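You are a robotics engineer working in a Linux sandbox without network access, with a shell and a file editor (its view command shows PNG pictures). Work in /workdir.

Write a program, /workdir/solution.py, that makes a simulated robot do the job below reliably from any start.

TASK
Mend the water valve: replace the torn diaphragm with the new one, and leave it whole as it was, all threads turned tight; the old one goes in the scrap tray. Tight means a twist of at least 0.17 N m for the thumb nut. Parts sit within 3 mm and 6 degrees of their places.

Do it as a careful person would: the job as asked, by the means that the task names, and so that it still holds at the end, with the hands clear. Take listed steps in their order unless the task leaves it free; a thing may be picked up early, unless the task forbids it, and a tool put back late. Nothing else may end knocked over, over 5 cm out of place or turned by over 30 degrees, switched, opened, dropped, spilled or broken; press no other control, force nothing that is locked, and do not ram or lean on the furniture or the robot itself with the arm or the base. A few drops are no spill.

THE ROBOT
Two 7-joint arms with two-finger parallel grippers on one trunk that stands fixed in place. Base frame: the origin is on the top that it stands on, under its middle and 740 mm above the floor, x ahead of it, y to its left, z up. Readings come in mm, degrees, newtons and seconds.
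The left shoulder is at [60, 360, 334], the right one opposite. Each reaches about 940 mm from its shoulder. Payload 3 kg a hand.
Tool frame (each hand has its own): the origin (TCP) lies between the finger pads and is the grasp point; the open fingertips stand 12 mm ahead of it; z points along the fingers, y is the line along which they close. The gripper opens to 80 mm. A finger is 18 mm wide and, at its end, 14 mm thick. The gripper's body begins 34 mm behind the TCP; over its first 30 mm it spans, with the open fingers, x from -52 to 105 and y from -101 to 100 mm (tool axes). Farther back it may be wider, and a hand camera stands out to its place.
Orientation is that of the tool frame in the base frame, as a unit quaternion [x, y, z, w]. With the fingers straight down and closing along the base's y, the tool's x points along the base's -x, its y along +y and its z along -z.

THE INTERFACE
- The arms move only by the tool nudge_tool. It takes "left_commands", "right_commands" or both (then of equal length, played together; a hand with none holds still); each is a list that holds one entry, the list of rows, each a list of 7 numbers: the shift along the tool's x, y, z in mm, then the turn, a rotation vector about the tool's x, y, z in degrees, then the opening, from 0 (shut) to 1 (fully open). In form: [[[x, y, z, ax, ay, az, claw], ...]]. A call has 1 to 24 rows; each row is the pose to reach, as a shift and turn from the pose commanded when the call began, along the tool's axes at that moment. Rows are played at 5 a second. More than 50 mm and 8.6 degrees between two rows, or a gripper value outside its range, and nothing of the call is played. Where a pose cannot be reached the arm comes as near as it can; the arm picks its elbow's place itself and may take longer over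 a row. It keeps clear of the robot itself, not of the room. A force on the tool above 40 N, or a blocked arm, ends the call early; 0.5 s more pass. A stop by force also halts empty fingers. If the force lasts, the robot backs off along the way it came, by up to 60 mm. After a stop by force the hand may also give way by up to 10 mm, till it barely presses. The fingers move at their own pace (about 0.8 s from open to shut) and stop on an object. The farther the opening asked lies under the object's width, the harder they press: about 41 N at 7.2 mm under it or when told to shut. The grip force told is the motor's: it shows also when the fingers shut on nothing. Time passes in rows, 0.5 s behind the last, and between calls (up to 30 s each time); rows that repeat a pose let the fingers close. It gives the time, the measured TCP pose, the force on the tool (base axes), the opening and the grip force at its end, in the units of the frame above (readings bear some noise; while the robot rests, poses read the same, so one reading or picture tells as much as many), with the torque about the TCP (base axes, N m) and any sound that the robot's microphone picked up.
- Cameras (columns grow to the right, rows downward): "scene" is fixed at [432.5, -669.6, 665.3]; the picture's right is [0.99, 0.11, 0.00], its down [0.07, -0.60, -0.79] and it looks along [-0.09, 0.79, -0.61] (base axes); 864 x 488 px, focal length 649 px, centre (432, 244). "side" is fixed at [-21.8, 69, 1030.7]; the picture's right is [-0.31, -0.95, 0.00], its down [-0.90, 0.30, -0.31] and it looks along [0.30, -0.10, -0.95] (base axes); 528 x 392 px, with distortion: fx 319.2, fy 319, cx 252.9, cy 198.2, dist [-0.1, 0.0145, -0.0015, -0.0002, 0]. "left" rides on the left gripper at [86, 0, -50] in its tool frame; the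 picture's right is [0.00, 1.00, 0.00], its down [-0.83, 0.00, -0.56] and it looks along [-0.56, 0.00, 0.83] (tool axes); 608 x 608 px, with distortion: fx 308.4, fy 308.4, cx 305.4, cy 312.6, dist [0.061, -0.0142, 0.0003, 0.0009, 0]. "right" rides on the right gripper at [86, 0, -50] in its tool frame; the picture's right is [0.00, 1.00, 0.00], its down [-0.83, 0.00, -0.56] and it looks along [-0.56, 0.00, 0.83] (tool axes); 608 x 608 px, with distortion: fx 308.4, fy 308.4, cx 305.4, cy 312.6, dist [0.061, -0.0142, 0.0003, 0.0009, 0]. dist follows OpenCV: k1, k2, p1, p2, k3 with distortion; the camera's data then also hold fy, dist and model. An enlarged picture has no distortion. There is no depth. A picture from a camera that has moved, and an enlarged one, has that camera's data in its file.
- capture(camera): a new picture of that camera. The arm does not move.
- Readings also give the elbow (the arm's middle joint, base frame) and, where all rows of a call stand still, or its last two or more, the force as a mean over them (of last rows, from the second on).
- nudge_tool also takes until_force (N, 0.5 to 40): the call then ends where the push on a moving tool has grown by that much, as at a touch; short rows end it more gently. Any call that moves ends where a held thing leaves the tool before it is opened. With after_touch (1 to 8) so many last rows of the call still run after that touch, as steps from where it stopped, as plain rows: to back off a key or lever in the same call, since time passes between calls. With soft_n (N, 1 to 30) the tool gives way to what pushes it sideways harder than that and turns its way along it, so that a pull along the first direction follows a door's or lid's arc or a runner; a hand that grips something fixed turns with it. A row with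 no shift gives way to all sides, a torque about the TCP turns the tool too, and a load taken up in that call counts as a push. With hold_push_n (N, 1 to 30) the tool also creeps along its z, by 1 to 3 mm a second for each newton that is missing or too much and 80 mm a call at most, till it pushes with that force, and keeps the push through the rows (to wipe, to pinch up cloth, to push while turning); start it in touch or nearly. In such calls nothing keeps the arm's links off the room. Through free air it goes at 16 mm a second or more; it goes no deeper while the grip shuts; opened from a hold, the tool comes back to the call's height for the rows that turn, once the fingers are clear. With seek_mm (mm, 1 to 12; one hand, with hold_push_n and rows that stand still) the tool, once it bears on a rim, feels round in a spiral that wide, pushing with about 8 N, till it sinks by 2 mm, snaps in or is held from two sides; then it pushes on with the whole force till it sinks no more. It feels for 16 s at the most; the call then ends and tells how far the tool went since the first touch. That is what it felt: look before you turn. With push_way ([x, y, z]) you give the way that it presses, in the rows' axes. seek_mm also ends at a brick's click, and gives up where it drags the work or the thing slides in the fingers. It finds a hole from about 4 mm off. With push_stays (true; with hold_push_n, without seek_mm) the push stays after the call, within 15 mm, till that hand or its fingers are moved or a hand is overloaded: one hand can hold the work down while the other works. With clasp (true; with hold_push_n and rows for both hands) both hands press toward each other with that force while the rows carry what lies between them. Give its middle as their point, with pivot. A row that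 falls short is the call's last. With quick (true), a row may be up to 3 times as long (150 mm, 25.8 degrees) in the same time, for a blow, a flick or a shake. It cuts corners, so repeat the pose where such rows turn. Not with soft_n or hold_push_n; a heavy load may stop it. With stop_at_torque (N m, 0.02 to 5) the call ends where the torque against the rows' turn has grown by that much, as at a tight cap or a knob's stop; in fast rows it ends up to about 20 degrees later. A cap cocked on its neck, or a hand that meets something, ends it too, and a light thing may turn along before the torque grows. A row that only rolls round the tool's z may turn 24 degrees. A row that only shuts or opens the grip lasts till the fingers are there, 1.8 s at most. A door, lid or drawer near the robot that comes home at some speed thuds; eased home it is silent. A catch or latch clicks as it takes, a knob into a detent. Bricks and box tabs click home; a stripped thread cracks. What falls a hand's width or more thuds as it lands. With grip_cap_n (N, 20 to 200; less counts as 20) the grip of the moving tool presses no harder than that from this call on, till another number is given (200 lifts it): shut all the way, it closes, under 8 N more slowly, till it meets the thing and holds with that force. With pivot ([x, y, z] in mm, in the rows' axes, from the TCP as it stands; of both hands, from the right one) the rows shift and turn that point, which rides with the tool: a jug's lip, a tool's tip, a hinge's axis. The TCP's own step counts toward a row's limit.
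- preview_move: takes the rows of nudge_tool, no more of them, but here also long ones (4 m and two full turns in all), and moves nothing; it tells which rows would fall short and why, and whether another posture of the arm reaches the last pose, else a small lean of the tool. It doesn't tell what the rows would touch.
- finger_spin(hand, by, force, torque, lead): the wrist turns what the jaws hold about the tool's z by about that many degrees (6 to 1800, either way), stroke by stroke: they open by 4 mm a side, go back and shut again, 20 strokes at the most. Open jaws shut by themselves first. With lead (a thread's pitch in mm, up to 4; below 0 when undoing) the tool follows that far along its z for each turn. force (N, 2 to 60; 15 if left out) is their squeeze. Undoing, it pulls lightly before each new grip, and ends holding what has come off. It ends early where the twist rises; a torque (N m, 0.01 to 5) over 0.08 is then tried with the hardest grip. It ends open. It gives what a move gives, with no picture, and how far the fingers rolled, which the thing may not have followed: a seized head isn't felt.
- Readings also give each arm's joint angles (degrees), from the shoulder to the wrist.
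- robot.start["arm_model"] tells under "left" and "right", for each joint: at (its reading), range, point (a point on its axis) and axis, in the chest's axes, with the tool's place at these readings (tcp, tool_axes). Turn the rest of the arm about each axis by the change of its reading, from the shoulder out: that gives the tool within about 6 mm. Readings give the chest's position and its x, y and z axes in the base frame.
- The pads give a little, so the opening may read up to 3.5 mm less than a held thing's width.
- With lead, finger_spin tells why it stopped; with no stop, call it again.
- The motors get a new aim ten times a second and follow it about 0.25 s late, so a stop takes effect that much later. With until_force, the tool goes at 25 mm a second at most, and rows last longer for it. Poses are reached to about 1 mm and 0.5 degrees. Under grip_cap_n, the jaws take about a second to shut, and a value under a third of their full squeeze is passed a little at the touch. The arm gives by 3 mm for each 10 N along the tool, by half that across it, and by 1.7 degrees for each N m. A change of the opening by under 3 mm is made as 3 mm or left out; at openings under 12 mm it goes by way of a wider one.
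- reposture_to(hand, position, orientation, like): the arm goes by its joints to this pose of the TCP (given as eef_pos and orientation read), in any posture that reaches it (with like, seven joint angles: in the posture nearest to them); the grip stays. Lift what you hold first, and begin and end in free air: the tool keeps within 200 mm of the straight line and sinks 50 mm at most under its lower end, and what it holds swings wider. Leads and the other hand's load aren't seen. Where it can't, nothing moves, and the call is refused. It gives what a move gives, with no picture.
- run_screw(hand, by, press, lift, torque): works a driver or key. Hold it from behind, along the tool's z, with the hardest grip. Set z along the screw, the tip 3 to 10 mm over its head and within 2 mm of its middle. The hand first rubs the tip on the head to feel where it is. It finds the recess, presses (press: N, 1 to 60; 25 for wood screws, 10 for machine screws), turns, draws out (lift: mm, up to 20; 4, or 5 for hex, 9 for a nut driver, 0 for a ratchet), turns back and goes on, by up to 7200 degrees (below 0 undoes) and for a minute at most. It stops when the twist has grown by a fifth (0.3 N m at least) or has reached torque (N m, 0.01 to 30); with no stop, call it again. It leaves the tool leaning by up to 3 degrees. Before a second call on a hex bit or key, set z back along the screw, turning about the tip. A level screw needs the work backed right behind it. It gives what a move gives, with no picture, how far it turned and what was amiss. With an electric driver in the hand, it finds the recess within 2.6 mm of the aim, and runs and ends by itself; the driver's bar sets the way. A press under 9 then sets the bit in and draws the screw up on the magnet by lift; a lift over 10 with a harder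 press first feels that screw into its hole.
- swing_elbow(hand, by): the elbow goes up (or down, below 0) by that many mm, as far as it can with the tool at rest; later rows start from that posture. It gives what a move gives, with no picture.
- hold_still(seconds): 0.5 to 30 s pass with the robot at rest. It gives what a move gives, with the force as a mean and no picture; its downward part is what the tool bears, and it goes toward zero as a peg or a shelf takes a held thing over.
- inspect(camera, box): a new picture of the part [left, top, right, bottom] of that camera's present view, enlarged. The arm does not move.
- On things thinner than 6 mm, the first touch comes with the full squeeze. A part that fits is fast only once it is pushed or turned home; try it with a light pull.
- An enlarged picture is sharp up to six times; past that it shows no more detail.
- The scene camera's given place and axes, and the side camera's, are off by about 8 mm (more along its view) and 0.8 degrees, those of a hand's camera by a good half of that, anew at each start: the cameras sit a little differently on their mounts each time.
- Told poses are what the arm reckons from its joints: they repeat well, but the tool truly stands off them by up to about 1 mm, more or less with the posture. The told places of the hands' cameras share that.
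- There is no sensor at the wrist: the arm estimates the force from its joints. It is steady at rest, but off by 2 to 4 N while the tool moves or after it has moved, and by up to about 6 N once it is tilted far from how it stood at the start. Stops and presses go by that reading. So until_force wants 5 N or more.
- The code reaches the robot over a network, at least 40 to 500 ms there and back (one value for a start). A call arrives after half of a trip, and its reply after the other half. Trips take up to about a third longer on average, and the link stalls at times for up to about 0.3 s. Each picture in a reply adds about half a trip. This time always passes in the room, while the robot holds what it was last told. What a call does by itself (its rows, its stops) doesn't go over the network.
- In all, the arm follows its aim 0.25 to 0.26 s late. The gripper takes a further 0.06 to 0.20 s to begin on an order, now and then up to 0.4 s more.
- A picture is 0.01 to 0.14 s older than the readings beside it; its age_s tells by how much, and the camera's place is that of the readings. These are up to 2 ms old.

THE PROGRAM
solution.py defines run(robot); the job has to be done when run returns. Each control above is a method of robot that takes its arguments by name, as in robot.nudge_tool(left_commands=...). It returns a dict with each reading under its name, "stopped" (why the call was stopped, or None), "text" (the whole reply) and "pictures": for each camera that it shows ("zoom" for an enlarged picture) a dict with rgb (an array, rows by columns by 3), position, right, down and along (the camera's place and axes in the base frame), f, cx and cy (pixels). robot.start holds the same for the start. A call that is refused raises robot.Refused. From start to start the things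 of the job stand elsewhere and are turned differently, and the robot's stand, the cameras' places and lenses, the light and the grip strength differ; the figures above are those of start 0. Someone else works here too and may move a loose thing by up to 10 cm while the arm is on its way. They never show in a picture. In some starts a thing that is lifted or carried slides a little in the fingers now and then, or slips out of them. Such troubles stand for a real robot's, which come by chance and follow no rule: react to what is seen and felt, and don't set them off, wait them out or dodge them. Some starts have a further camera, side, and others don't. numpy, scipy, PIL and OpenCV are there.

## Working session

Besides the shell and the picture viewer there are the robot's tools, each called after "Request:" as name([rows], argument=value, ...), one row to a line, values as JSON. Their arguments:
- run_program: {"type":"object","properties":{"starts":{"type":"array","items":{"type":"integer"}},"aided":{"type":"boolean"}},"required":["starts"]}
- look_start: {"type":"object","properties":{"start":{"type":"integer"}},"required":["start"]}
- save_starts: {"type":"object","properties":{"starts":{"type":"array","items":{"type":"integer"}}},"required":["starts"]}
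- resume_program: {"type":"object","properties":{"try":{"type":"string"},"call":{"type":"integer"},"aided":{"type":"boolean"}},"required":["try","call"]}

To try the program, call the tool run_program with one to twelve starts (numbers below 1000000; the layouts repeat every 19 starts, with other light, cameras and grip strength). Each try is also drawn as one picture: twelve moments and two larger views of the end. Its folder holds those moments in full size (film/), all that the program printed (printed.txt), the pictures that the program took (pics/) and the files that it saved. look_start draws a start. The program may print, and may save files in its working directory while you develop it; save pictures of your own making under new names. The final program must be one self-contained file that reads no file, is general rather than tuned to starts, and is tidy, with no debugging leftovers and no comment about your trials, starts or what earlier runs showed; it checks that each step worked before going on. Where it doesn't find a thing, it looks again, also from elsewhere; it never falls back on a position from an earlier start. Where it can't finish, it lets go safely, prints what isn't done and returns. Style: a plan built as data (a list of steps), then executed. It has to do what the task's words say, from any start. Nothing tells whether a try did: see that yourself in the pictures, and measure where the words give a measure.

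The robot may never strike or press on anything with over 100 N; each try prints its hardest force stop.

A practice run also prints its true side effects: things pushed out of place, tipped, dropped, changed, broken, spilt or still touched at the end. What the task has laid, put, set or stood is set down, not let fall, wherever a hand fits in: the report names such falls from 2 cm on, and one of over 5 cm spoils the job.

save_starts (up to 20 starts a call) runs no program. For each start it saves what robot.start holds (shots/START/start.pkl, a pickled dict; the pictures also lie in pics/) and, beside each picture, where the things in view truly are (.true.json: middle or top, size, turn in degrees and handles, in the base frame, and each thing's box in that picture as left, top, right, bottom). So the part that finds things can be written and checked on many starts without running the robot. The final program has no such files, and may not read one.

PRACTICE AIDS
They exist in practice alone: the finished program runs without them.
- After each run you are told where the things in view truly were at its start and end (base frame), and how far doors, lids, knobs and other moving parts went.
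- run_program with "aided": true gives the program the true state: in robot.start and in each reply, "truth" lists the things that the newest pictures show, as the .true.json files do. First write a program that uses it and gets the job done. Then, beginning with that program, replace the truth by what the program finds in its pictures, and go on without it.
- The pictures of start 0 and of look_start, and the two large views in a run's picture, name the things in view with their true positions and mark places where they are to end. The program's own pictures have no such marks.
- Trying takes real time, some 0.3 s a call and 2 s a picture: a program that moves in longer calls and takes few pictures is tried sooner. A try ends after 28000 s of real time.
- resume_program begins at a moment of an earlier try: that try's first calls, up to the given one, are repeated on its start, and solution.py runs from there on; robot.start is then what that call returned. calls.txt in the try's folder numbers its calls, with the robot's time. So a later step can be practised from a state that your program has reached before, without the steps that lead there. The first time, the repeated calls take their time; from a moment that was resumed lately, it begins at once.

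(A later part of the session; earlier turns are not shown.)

```bash
cd /workdir && grep -v "^$" runs/032_start233/printed.txt | sed -E 's/(left|right) joints allow.*\]//; s/ n[0-9]+ \[[^]]*\]//' | cut -c1-200 | head -150
```

```text
solution.py:519: RuntimeWarning: divide by zero encountered in scalar divide
  self.image = cv2.GaussianBlur((image * (115 / image.mean())).astype(np.float32), (0, 0), 0.8)
solution.py:519: RuntimeWarning: invalid value encountered in multiply
  self.image = cv2.GaussianBlur((image * (115 / image.mean())).astype(np.float32), (0, 0), 0.8)
== STEP 8 set aside second nut call 139 t 0 wall 0
   #142 t342.5 nudge r  -> [229.2, 100.8, 200.1] yaw -145.2 lean 0.2 w 34.9 g 0.1 F [1.1, 0.0, -0.9] Tz 0.01 q [65, 2, 5, 138, 0, 40, -145]  
   #145 t348.3 nudge r  -> [229.9, 101.4, 200.1] yaw 114.7 lean 0.1 w 34.9 g 0.1 F [-1.0, 1.5, -1.0] Tz -0.12 q [65, 2, 5, 138, 0, 40, -45]  
   #148 t354.0 nudge r  -> [230.3, 101.5, 200.5] yaw 14.9 lean 0.3 w 34.9 g 0.1 F [1.3, 1.2, -0.9] Tz -0.02 q [64, 2, 6, 138, 0, 40, 55]  
  see#149 second nut: [211.48  93.54  -0.  ] [-0. -0.  0.] moved [-18.38  -7.68  -0.  ] sup 0.21 view 0.46 merit 0.21 (0.5s)
  see#149 second nut: [217.22 109.75  64.03] [ 2.71  9.16 -0.12] moved [-12.62   8.47   4.85] sup 0.08 view 1.00 merit 0.08 (0.2s)
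SCAN second nut|[143, 146, 149]|[230.0, 101.0, 20.0]|130| -> [205.  86.  18.] tilt 76 merit 0.64 truth None (25s)
   #152 t366.4 nudge r  -> [205.1, 85.3, 139.7] yaw 16.8 lean 0.3 w 34.9 g 0.0 F [-0.9, -1.2, -1.1] Tz 0.09 q [65, 7, 7, 144, -2, 30, 57]  
   #155 t372.1 nudge r  -> [205.5, 86.4, 139.6] yaw 116.9 lean 0.1 w 34.9 g 0.0 F [-0.4, -0.7, -1.1] Tz -0.06 q [55, 7, 17, 143, -4, 30, -42]  
   #158 t378.2 nudge r  -> [205.4, 86.6, 140.0] yaw -143.2 lean 0.1 w 34.9 g 0.0 F [-1.2, 3.2, -0.9] Tz 0.0 q [44, 8, 27, 143, -7, 30, -140]  
  see#159 second nut: [211.65  72.17   0.01] [ 0.  0. -0.] moved [  6.22 -13.81   0.01] sup 0.34 view 0.18 merit 0.23 (0.6s)
  see#159 second nut: [237.98 106.61  62.66] [ 1.61 -1.1  -0.26] moved [8.14 5.32 3.48] sup 0.09 view 0.41 merit 0.09 (0.3s)
SCAN second nut|[153, 156, 159]|[205.0, 86.0, 18.0]|25| -> [206.  86.  18.] tilt 76 merit 0.62 truth None (29s)
  see#160 valve body*: [229.57  50.78  46.61] [-1.03  0.1  -0.12] moved [-0.03  1.39  0.18] sup 0.82 view 1.00 merit 0.82 (0.5s)
   #163 t397.4 nudge r  -> [281.3, -0.3, 345.0] yaw 103.6 lean 0.3 w 34.9 g 0.0 F [0.5, 1.0, -1.9] Tz 0.0 q [39, -24, 18, 140, 8, 63, -52]  
   #164 t399.9 repos r {'hand': 'right'} -> [449.8, -410.3, 345.4] yaw 37.7 lean 0.3 w 34.9 g 0.0 F [-0.3, 1.2, -0.9] Tz -0.1 q [-6, -28, -1, 145, 0, 63, -45] 
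   #165 t403.1 repos r {'hand': 'right'} -> [119.5, -729.8, 345.5] yaw -35.9 lean 0.2 w 34.9 g 0.0 F [-1.2, 1.2, -1.2] Tz -0.05 q [-81, -31, 0, 148, 0, 64, -45] 
   #166 t406.3 repos l {'hand': 'left'} -> [450.3, 409.7, 345.3] yaw -37.6 lean 0.1 w 80.0 g 0.0 F [-0.1, 0.0, 0.3] Tz 0.04 q [-7, -28, 0, 145, 0, 63, -44] 
   #167 t409.1 repos l {'hand': 'left'} -> [279.7, -0.6, 345.4] yaw -103.6 lean 0.2 w 80.0 g 0.2 F [-0.3, 1.0, -0.5] Tz -0.07 q [59, -22, 0, 140, 0, 62, -45] 
   #169 t413.6 nudge l  -> [280.9, 0.4, 344.1] yaw -103.6 lean 0.3 w 34.9 g 0.1 F [-0.4, -0.6, -0.7] Tz -0.08 q [59, -22, 0, 140, 0, 62, -45]  
   #170 t416.6 repos l {'hand': 'left'} -> [450.0, 410.3, 345.4] yaw -37.8 lean 0.1 w 34.9 g 0.1 F [0.0, -0.1, -0.4] Tz 0.08 q [-6, -28, -1, 145, 0, 63, -45] 
   #171 t419.8 repos l {'hand': 'left'} -> [119.9, 729.9, 345.2] yaw 36.0 lean 0.1 w 34.9 g 0.0 F [0.5, -0.8, 0.5] Tz 0.02 q [-81, -31, 0, 148, 0, 64, -45] 
   #172 t422.9 repos r {'hand': 'right'} -> [450.0, -409.5, 345.2] yaw 37.7 lean 0.2 w 34.9 g 0.0 F [-0.6, -0.9, -1.2] Tz -0.03 q [-7, -28, 0, 145, 0, 63, -45] 
   #173 t425.9 repos r {'hand': 'right'} -> [279.8, 0.7, 345.6] yaw 103.6 lean 0.2 w 34.9 g 0.1 F [0.4, -0.6, -1.7] Tz 0.01 q [59, -22, 0, 140, 0, 62, -45] 
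   #175 t456.1 nudge r  -> [279.7, -0.6, 344.3] yaw 103.5 lean 0.2 w 34.9 g 0.1 F [0.5, -0.8, -1.7] Tz -0.02 q [59, -22, 0, 140, 0, 62, -45]  
   #176 t459.1 repos r {'hand': 'right'} -> [450.0, -410.1, 344.6] yaw 37.8 lean 0.2 w 34.9 g 0.1 F [-0.5, -0.4, -1.0] Tz 0.05 q [-7, -28, -1, 145, 0, 63, -45] 
   #177 t462.2 repos r {'hand': 'right'} -> [119.3, -729.9, 345.0] yaw -35.9 lean 0.0 w 34.9 g 0.1 F [-0.6, 0.8, -2.0] Tz -0.07 q [-81, -32, 0, 148, 0, 64, -45] 
   #178 t465.5 repos l {'hand': 'left'} -> [450.4, 409.6, 344.5] yaw -37.8 lean 0.1 w 34.9 g 0.1 F [-0.7, 0.2, 1.2] Tz 0.12 q [-7, -28, 0, 145, 0, 63, -45] 
   #179 t468.4 repos l {'hand': 'left'} -> [279.6, 0.0, 345.1] yaw -103.6 lean 0.2 w 34.9 g 0.1 F [0.5, 1.0, 1.1] Tz -0.05 q [59, -22, 0, 140, 0, 62, -45] 
Stopped: there is no room to grip the second nut. Not done: set aside second nut.
== STEP 9 free fingers call 179 t 468.4 wall 175
== STEP 10 withdraw call 179 t 468.4 wall 175
   #181 t499.2 nudge l  -> [280.5, -0.3, 345.0] yaw -103.6 lean 0.3 w 34.9 g 0.0 F [0.3, 0.0, 0.1] Tz 0.07 q [59, -23, 0, 140, 0, 62, -45]  
   #182 t502.1 repos l {'hand': 'left'} -> [449.9, 410.7, 345.3] yaw -37.7 lean 0.3 w 34.9 g 0.0 F [0.7, -0.9, -0.9] Tz 0.03 q [-6, -28, -1, 145, 0, 63, -45] 
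   #183 t505.3 repos l {'hand': 'left'} -> [119.5, 730.1, 345.1] yaw 35.9 lean 0.2 w 34.9 g 0.0 F [1.4, -1.0, -0.5] Tz 0.11 q [-81, -31, 0, 147, 0, 64, -45] 
END call 183 t 505.3 wall 198
```

```bash
cd /workdir && wc -l src/*.py && cat src/60_job.py
```

```text
    6 src/00_head.py
  295 src/10_geometry.py
  182 src/20_models.py
  327 src/30_vision.py
  234 src/40_arm.py
  208 src/50_bench.py
  561 src/60_job.py
 1813 total


# ---------------------------------------------------------------- the steps of the job

STROKE = 258.0                  # degrees that the wrist turns a nut at a time
FEED = PITCH * STROKE / 360     # how far the nut travels in a stroke
TIGHT = 0.3                     # N m that a nut is tried with, well over the 0.17 that it must have
DROP = 50                       # from this height a part is lowered by feel
MOST_LEAN = 72                  # degrees that a hand may lean to set a part down
HOVER = 40                      # from this far the fingers go for a part


@dataclass
class Choice:
    """A pose for the tool, the pose from which it goes straight there, and the width between the pads."""
    hover: np.ndarray
    tool: np.ndarray
    width: float
    slack: float = SLACK
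    draw: float = 0.0  # how far the tool goes on along its x

    @property
    def opening(self):
        return min(round(self.width) + self.slack, FULL_OPENING)

    @property
    def backed_off(self):
        return self.tool @ pose(-HOVER * UP)

    def stations(self):
        """The poses that the tool passes through from the hover pose on."""
        yield from (self.tool, self.backed_off)
        if self.draw:
            yield self.tool @ pose((self.draw, 0, 0))
        yield from between(self.tool, self.hover, 8)


class Job(Bench):
    def clear_hands(self):
        for arm in self.arms.values():
            arm.rest()

    # ------------------------------------------------------------ getting to know the scene

    def find_valve(self):
        self.use(self.best_arm(WORK_CENTRE))
        self.body.pose, self.frame.pose = pose(WORK_CENTRE + RIM_HEIGHT * UP), pose(WORK_CENTRE)
        for part in self.parts:
            part.pose = self.body.pose @ pose(part.seat)
        for _ in self.lookouts(WORK_CENTRE, CRUISE, (0, -20, 45, 110, 180, -110)):
            whole = Group([*self.valve.members, self.frame])
            if self.find(whole, [self.arm.view()], 260, UNSURE, yaws=span(85, 10)):
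                return
        raise Failure("the valve was not found")

    def calibrate(self, arm):
        """Finds how a hand's camera sits on its mount, from views of the valve from all round."""
        self.use(arm)
        centre = self.body.pose[:3, 3] * (1, 1, 0)
        centre += max(0, 15 - arm.ease(centre)) * unit((centre - arm.shoulder) * (1, 1, 0))
        views, seen = [], []
        self.travel(hand_down(centre + 130 * UP, arm.easy_yaw(centre)))
        for angle in span(130, 65):
            arm.wind(angle, FULL_OPENING)
            view = self.close_view(self.valve)
            if self.find(self.valve, [view], 20 if len(views) < 3 else 6, UNSURE, rise=10):
                views.append(view)
                seen.append(inverse(view.pose) @ self.body.pose)
                arm.mount, at, misfit = solve_mount([view.told for view in views], seen)
                self.note(self.valve, Sighting(at), 0)
        if len(views) < 4 or misfit > 1.0:
            raise Setback(f"the views of the {arm.name} camera do not agree")
        self.frame.pose = grounded(at)
        arm.wind(0, FULL_OPENING)

    def survey(self, *things):
        views = []
        for _ in self.lookouts(WORK_CENTRE - (60, 0, 0), CRUISE, (20, -10, 60, 110, 180, -110)):
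            views.append(self.arm.view())
            for thing in things:
                if len(views) > 1 and not thing.sure:
                    thing.pose = pose(WORK_CENTRE)
                    self.find(thing, views[-3:], 420, STANDING, least=0.6, yaws=thing.yaws)
            if all(thing.sure for thing in things):
                break
        for thing in things:
            self.locate(thing)

    def locate(self, thing):
        if not thing.sure:
            self.search(thing)
            if thing in self.parts:
                if self.body.distance(thing.centre) < 20:
                    self.look(self.valve)
                thing.seated = self.in_place(thing, thing.thread)

    def offset(self, part):
        """The part's pose as seen from its place in the whole valve."""
        return inverse(self.body.pose @ pose(part.seat)) @ part.pose

    def in_place(self, part, play=0.0):
        """Whether a part is in its place, or at most the play above it.

        A hard part cannot get that low unless it is centred, so it may seem to be farther aside than a soft one.
        """
        offset = self.offset(part)
        return (length(offset[:2, 3]) < (2.5 if part.soft else 5) and -2.5 < offset[2, 3] < play + 2.5
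                and tilt_of(offset) < 4 and (not part.keyed or abs(yaw_of(offset)) < 4))

    def check(self, part):
        """Looks at a part that should be at hand, and finds it if it is not."""
        if part.seated:
            self.look(self.valve)
        part.sure = self.look(part)
        part.seated = part.sure and self.in_place(part, part.thread)
        self.locate(part)

    # ------------------------------------------------------------ picking up and setting down

    def awkwardness(self, tool):
        """Small for a hand that is square to the valve, so that it sees both studs, and has its wrist at ease."""
        easy = hand_down(tool[:3, 3], self.arm.easy_yaw(tool[:3, 3]))
        return 3 * abs(tool[:3, 0] @ self.body.pose[:3, 1]) - tool[:3, 0] @ easy[:3, 0] / 2

    def approach(self, part, choices):
        """Goes to the hover pose of the first choice that has room, and gives that choice."""
        for margin, options in zip((12, 4, 2), itertools.tee(choices, 3)):
            for choice in options:
                if (all(self.has_room(step, choice.opening, part, margin, leeway) for step in choice.stations())
                        and self.has_room(choice.hover, choice.opening, self.arm.load, margin)
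                        and self.travel(choice.hover, [choice.tool, choice.backed_off])):
                    return choice
        return None

    def holds(self, part):
        """Rows of cost, tool pose and width for the proper holds on a part; those along its axis cost least."""
        holds = list(itertools.islice(part.holds(), 1 if part.seated else None))
        for spin in range(0, 360, 15):
            turn = pose(turn=spin * UP)
            upright = (self.body.pose if part.keyed else part.pose) @ turn @ holds[0][1]
            if not part.keyed or self.arm.posture(upright) is not None:
                cost = self.awkwardness(upright)
                yield from ((lean + cost, part.pose @ turn @ tool, width) for lean, tool, width in holds)

    def choices(self, grips, slack):
        """The grips from above, the cheapest first, and those last that are like one that came to nothing."""
        def cost(grip):
            return grip[0] + 25 * sum(unlikeness(tried, grip[1]) < 1 for tried in self.tried)
        return [Choice(tool @ pose(-HOVER * UP), tool, width, slack)
                for _, tool, width in sorted(grips, key=cost) if tool[2, 2] < -0.5]

    def rakes(self, part):
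        """The ways to draw the fingertips over a part, those first that gain the most room above it."""
        others, rakes = self.others(part) + [self.trunk], []
        for yaw in range(0, 360, 15):
            before, after = clearance(apply(hand_down(part.centre + 20 * UP, yaw), [(0, 0, 0), (8, 0, 0)]), others)
            if after > before + 3:
                rakes += [((after - before) * run - tool[2, 0] ** 2 * 40, tool, run)
                          for tool, run in part.touches(yaw) if run > 1.5]
        return [Choice(tool @ pose(-HOVER * UP), tool, 0, 0, 2 * run)
                for _, tool, run in sorted(rakes, key=lambda rake: -rake[0])]

    def rake(self, part):
        """Rolls or drags a part that no grip gets at toward the open, under the shut fingertips."""
        for arm in self.arms_for(part.centre):
            self.use(arm)
            choice = not part.seated and self.approach(part, self.rakes(part))
            if choice:
                break
        else:
            raise Failure(f"there is no room to grip the {part.name}")
        arm.open_to(0)
        if arm.feel(choice.tool @ pose(5 * UP)) and arm.gap(choice.tool) < 5:
            arm.rub(choice.draw)
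            part.pose = moved(part.pose, choice.tool[:3, 0] * (1, 1, 0) * choice.draw / 2)
        self.back_off()
        arm.open_to(FULL_OPENING / 2)
        self.check(part)

    def enclose(self, part, goal=None):
        """Brings the open fingers round a part, and gives its width between them."""
        for arm in self.arms_for(part.centre, part.centre if goal is None else goal):
            self.use(arm)
            choice = (self.approach(part, self.choices(self.holds(part), SLACK))
                      or not part.seated and self.approach(part, self.choices(part.pinches(), SLACK // 2)))
            if choice:
                break
        else:
            cranny = part.centre
            for _ in range(3):
                if length(part.centre - cranny) < 8:
                    self.rake(part)
            raise Setback(f"the {part.name} had to be drawn into the open")
        self.tried.append(choice.tool)
        target = apply(inverse(part.pose), choice.tool[:3, 3])
        if part.seated:
            self.look(self.valve)
        if not self.look(part):
            part.sure = part.seated = False
            raise Setback(f"the {part.name} is not where it was")
        tool = pose(apply(part.pose, target)) @ turn_only(choice.tool)
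        self.arm.open_to(choice.opening)
        self.arm.follow([tool @ pose((10 - HOVER) * UP)], 10)
        if self.arm.feel(tool, force=10) or self.arm.gap(tool) > 4:
            self.back_off()
            raise Setback(f"the fingers did not get to the {part.name}")
        self.arm.settle(tool)
        return choice.width

    def grip(self, part, width):
        opening = self.arm.opening
        self.arm.open_to(0)
        if not width / 3 < self.arm.width < width + 2:
            self.arm.open_to(opening)
            self.back_off()
            raise Setback(f"the fingers missed the {part.name}")
        self.arm.take(part)
        part.seated = False
        if part.soft:
            self.gauge(part)

    def way_out(self, part):
        """The steepest direction in which the hand can take a gripped part from among the other things."""
        others = self.others(part)
        points = apply(self.arm.pose, self.arm.bulk)
        gaps = clearance(points, others)
        points = points[(gaps > 1) & (gaps < HOVER)]
        return max((turn[:3, 2] for turn in ALL_WAYS if turn[2, 2] > 0),
                   key=lambda way: min(0, clearance(points + steps(0, HOVER, 4)[:, None, None] * way, others).min()))

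    def pick(self, part, goal=None):
        if self.arm.load not in (None, part):
            self.set_aside(self.arm.load)
        self.locate(part)
        if part.thread:
            self.unscrew(part)
        if self.arm.load is None:
            seated = part.seated
            self.grip(part, self.enclose(part, goal))
            low = self.arm.pose
            if self.arm.feel(moved(low, (part.lead_in + 4) * UP if seated else HOVER * self.way_out(part)), force=15):
                self.arm.feel(low)
                self.let_go()
                self.check(part)
                raise Setback(f"the {part.name} was caught")

    def back_off(self):
        self.arm.follow([self.arm.pose @ pose(-HOVER * UP)], 15)

    def let_go(self):
        self.arm.release()
        self.arm.open_to(self.arm.width + SLACK)
        self.back_off()

    def free_fingers(self):
        """Lowers whatever the shut fingers may still hold onto what is below, and lets it go."""
        arm = self.arm
        if arm and arm.opening == 0:
            arm.release()
            arm.open_to(0)
            if arm.width > 2:
                arm.feel(raised(arm.pose, min(0, 16 - arm.pose[2, 3])))
            self.let_go()

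    def free_spots(self, part, goal):
        """Poses on the bare table with room for the part and for fingers round it, the handiest first."""
        (height, width), taker = part.hold, self.best_arm(goal)

        def cost(place):
            stretch = max(length(place[:2] - arm.shoulder[:2]) for arm in (self.arm, taker)) - EASY_REACH
            cramp = 200 - self.trunk.distance(place)
            out_of_reach = taker.ease(place) < 15
            return length(place - part.centre) + 4 * max(0, stretch) + 2 * max(0, cramp) + 1000 * out_of_reach
        for quarter in (0, 2, 1, 3) if part.keyed else (0,):
            turn = pose(turn=(yaw_of(self.body.pose) + 90 * quarter) * UP)
            footprint = apply(turn, part.skin[::len(part.skin) // 60]) * (1, 1, 0) + 2 * UP
            places, given = WORK_CENTRE + grid(span(240, 12), span(480, 12), [0]), []
            for thing in self.others(part) + self.taken + [self.trunk]:
                berth = 32 if thing in self.parts else 18
                places = places[thing.distance(places[:, None] + footprint).min(1) > berth]
            for place in sorted(places, key=cost):
                spot = moved(turn, place)
                if (self.arm.ease(place) > 15 and all(length(place - other) > 35 for other in given)
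                        and any(self.has_room(spot @ hand_down(height * UP, yaw), width + SLACK, part, 20)
                                for yaw in (0, 180, 135, -135))):
                    given.append(place)
                    yield spot

    def rests(self, part):
        """Poses in which the hand can rest the held part on a top, from the most upright to the easiest."""
        hold, rests = inverse(self.arm.grip), []
        tips = finger_points(round(self.arm.width) + SLACK)
        for tilt in np.unique((180 - tilt_of(hold) - steps(0, MOST_LEAN, 3)).clip(0))[::-1]:
            at = pose(turn=tilt * unit(np.cross(UP, hold[:3, 2])))
            foot = apply(at, part.skin)[:, 2].min()
            lowest = min(foot, apply(at @ hold, tips)[:, 2].min() - 2, apply(at @ hold, PALM)[:, 2].min() - 6)
            if foot - lowest < (12 if part.soft else 1) or not rests:
                rests.insert(0, raised(at, -lowest))
        return rests[:-1:8] + rests[-1:]

    def ways_down(self, part, spot, rest):
        tools = (spot @ pose(turn=yaw * UP) @ rest @ inverse(self.arm.grip) for yaw in part.free_yaws)
        return [Choice(raised(tool, DROP), tool, self.arm.width) for tool in sorted(tools, key=self.awkwardness)]

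    def can_right(self, part, at):
        """Whether a part let go at a pose will stand, or else lie where a leaning hand can take it by its top."""
        place, yaw = at[:3, 3] * (1, 1, 0) + 25 * UP, np.degrees(np.arctan2(at[1, 2], at[0, 2]))
        tools = (hand_down(place, yaw + turn) @ pose(turn=(0, lean, 0)) for turn, lean in ((0, 50), (180, -32)))
        return tilt_of(at) < part.tipping or any(self.has_room(tool, FULL_OPENING, part, 45) for tool in tools)

    def set_down(self, part, tool, floor=0.0):
        """Lowers the held part by feel onto a floor, to where the tool has this pose, and lets it go."""
        self.arm.feel(raised(tool, -min(8, apply(tool, PALM)[:, 2].min() - 2)))
        if self.arm.pose[2, 3] > tool[2, 3] + 10:
            self.taken.append(Thing("taken spot", [Cylinder(25, 0, 10)], pose=pose(part.centre * (1, 1, 0))))
            self.arm.follow([raised(tool, DROP)], 15)
            raise Setback(f"something lies where the {part.name} was to go")
        self.let_go()
        if tilt_of(part.pose) < part.tipping:
            part.pose = raised(grounded(part.pose), floor)
        self.check(part)

    def set_aside(self, part, goal=None):
        self.pick(part)
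        self.look(part)
        goal = self.body.centre if goal is None else goal
        choices = (choice for rest in self.rests(part) for spot in self.free_spots(part, goal)
                   for choice in self.ways_down(part, spot, rest) if self.can_right(part, choice.tool @ self.arm.grip))
        choice = self.approach(part, choices)
        if choice is None:
            part.sure = False
            self.free_fingers()
            raise Setback(f"there is no free place for the {part.name}")
        self.set_down(part, choice.tool)
        if not part.standing:
            raise Setback(f"the {part.name} does not stand upright yet")

    def tray_spots(self):
        """The middle of the tray's floor, then poses that lean toward the middle of the table to give the arm room."""
        way = unit((WORK_CENTRE - self.tray.centre) * (1, 1, 0))
        return [moved(self.tray.pose, TRAY_FLOOR * UP + share * (8 * way + 9 * UP), share * 18 * np.cross(UP, way))
                for share in (0, 0.5, 1)]

    def scrap(self, part):
        tray = self.tray
        self.locate(tray)
        self.pick(part, tray.centre)
        self.look(part)
        choice = self.approach(part, (choice for spot in self.tray_spots() for rest in reversed(self.rests(part))
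                                      for choice in self.ways_down(part, spot, rest)))
        if choice is None:
            self.set_aside(part, tray.centre)
            raise Setback(f"the {part.name} has to be gripped anew")
        expected = tray.centre
        tray.sure = self.look(tray)
        if not tray.sure:
            raise Setback(f"the {tray.name} is not where it was")
        tool = moved(choice.tool, tray.centre - expected)
        self.arm.follow([raised(tool, DROP - 10)], 10)
        self.set_down(part, tool, TRAY_FLOOR)
        if not self.in_tray(part):
            raise Setback(f"the {part.name} is not in the {tray.name}")

    def in_tray(self, part):
        return (np.abs(apply(inverse(self.tray.pose), part.centre)) < (35, 25, 25)).all()

    # ------------------------------------------------------------ fitting parts

    def line_up(self, part, mate):
        """Brings the held part to just over its place, or over the mate that it goes onto, if it can be seen."""
        for _ in range(3):
            self.look(self.valve)
            if not self.look(part):
                return False
            shift = apply(self.offset(mate), 2 * mate.middle) * (1, 1, 0) if mate else np.zeros(3)
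            spin = 0 if part.keyed else yaw_of(self.offset(part))
            goal = self.body.pose @ pose(part.seat + shift + (part.lead_in + 3) * UP, spin * UP)
            miss = length(goal[:3, 3] - part.pose[:3, 3])
            self.arm.settle(goal @ inverse(self.arm.grip))
            if miss < 1.2:
                break
        return True

    def lower_home(self, part, mate):
        """Lowers the held part into its place, feeling round if it does not go. Tells whether it went."""
        arm = self.arm
        for attempt in range(4):
            if not self.line_up(part, mate):
                break
            over, down = arm.pose, -self.body.pose[:3, 2]
            arm.feel(moved(over, (part.lead_in + 6 - part.thread) * down))
            if self.offset(part)[2, 3] > part.thread + 1.5:
                arm.press(down, seek=attempt)
            if self.offset(part)[2, 3] < part.thread + 1.5:
                return True
            arm.settle(over, 5)
        return False

    def review(self, part, *under):
        """Looks at the uppermost part in the open valve, on which something may have fallen."""
        self.use(self.best_arm(self.body.centre))
        self.travel(hand_down(self.body.pose[:3, 3] + 80 * UP, self.arm.easy_yaw(self.body.centre)))
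        self.check(part)
        if not part.seated:
            self.fit(part, *under)
        self.disturbed = False

    def fit(self, part, *under):
        """Puts a part in its place, on the parts that must lie under it (the uppermost first)."""
        if self.arm.load is not part:
            self.locate(part)
            if part.seated:
                return
            if not part.standing:
                self.set_aside(part)
            if under and self.disturbed:
                self.review(*under)
        self.pick(part, self.body.centre)
        arm = self.arm
        tools = (self.landing(part) @ pose(turn=yaw * UP) @ inverse(arm.grip) for yaw in part.free_yaws)
        choices = [Choice(raised(tool, part.lead_in - part.thread + 13), tool, arm.width)
                   for tool in sorted(tools, key=self.awkwardness) if tilt_of(tool) > 148]
        if not (self.approach(part, choices) and self.lower_home(part, under[0] if under else None)):
            self.set_aside(part)
            raise Setback(f"the {part.name} has to be gripped anew")
        self.let_go()
        part.seated = True
        self.check(part)
        if not part.seated:
            raise Setback(f"the {part.name} does not sit in its place")

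    # ------------------------------------------------------------ the thumb nuts

    def turn_nut(self, nut, way, travel):
        """Turns a nut down (way 1) or up (way -1) stroke by stroke, and ends with the fingers open round it.

        Going down, the fingers squeeze so gently that they slide round the nut once it is home.
        """
        arm, width = self.arm, nut.hold[1]
        arm.open_to(width + SLACK, gently=way > 0)
        for _ in range(int(max(travel, 0) / FEED + 1.7)):
            sink = min(way * FEED, max(0, self.offset(nut)[2, 3]))
            arm.wind(-way * STROKE / 2, width + SLACK)
            if way > 0:
                arm.open_to(width - 9, gently=True)
            if arm.roll(way * STROKE, width - 9, sink):
                break
            nut.pose = nut.pose @ pose(-sink * UP)
        arm.open_to(width + SLACK)

    def unscrew(self, nut):
        self.locate(nut)
        if not nut.seated:
            return
        width = self.enclose(nut)
        arm = self.arm
        self.turn_nut(nut, -1, nut.thread - self.offset(nut)[2, 3])
        nut.pose = raised(nut.pose, nut.thread - self.offset(nut)[2, 3])
        arm.feel(raised(arm.pose, nut.pose[2, 3] + nut.hold[0] - arm.pose[2, 3]), force=10)
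        self.grip(nut, width)
        low = arm.pose
        stuck = arm.feel(raised(low, 7), force=8)
        self.look(self.valve)
        self.look(nut)
        if stuck or self.offset(nut)[2, 3] < nut.thread + 2.5:
            arm.feel(low)
            self.let_go()
            nut.seated = True
            raise Setback(f"the {nut.name} is still on its thread")

    def tighten(self, nut):
        self.locate(nut)
        if not nut.seated:
            self.fit(nut)
        self.enclose(nut)
        self.turn_nut(nut, 1, 1.25 * self.offset(nut)[2, 3])
        self.arm.wind(0, self.arm.opening)
        tight = any(self.arm.meets_twist(TIGHT) for _ in range(3))
        self.back_off()
        self.check(nut)
        if not (tight and self.in_place(nut)):
            raise Setback(f"the {nut.name} is not tight yet")

    # ------------------------------------------------------------ the last look

    def check_scrap(self, part):
        self.use(self.best_arm(self.tray.centre))
        place = self.tray.centre * (1, 1, 0)
        next(self.lookouts(place, 120, self.arm.easy_yaw(place) + span(90, 45)), None)
        self.tray.sure = self.look(self.tray)
        self.check(part)
        self.locate(self.tray)
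        if not self.in_tray(part):
            self.scrap(part)


PLAN = [
    (Job.clear_hands,),
    (Job.find_valve,),
    (Job.calibrate, "left"),
    (Job.calibrate, "right"),
    (Job.survey, "leaflet", "scrap tray", "new diaphragm"),
    (Job.unscrew, "first nut"),
    (Job.set_aside, "first nut"),
    (Job.unscrew, "second nut"),
    (Job.set_aside, "second nut"),
    (Job.set_aside, "cover"),
    (Job.set_aside, "push plate"),
    (Job.scrap, "torn diaphragm"),
    (Job.fit, "new diaphragm"),
    (Job.fit, "push plate", "new diaphragm"),
    (Job.fit, "cover", "push plate", "new diaphragm"),
    (Job.fit, "first nut"),
    (Job.tighten, "first nut"),
    (Job.fit, "second nut"),
    (Job.tighten, "second nut"),
    (Job.tighten, "first nut"),
    (Job.check_scrap, "torn diaphragm"),
    (Job.withdraw,),
]
ATTEMPTS = 15


def describe(step):
    return " ".join([step[0].__name__.replace("_", " "), *step[1:2]])


def take_step(job, step):
    named = {item.name: item for item in [*job.things, *job.arms.values()]}
    job.tried, job.barred = [], []
    for _ in range(ATTEMPTS):
        try:
            if job.arm and not job.arm.load:
                job.free_fingers()
            return step[0](job, *(named[name] for name in step[1:]))
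        except Setback as setback:
            print(f"{describe(step)}: {setback}")
            job.disturbed = True
    raise Failure("too many setbacks")


def give_up(job, robot):
    """Sets down what is held and takes the hands away, as far as that can be done."""
    load = job.arm and job.arm.load
    for step in ([(Job.set_aside, load.name)] if load else []) + [(Job.free_fingers,), (Job.withdraw,)]:
        try:
            take_step(job, step)
        except (Failure, robot.Refused) as failure:
            print(f"{describe(step)}: {failure}")


def run(robot):
    job = Job(robot)
    for index, step in enumerate(PLAN):
        try:
            take_step(job, step)
        except (Failure, robot.Refused) as failure:
            print(f"Stopped: {failure}. Not done: {'; '.join(map(describe, PLAN[index:]))}.")
            give_up(job, robot)
            return
    print("The valve is mended.")
```

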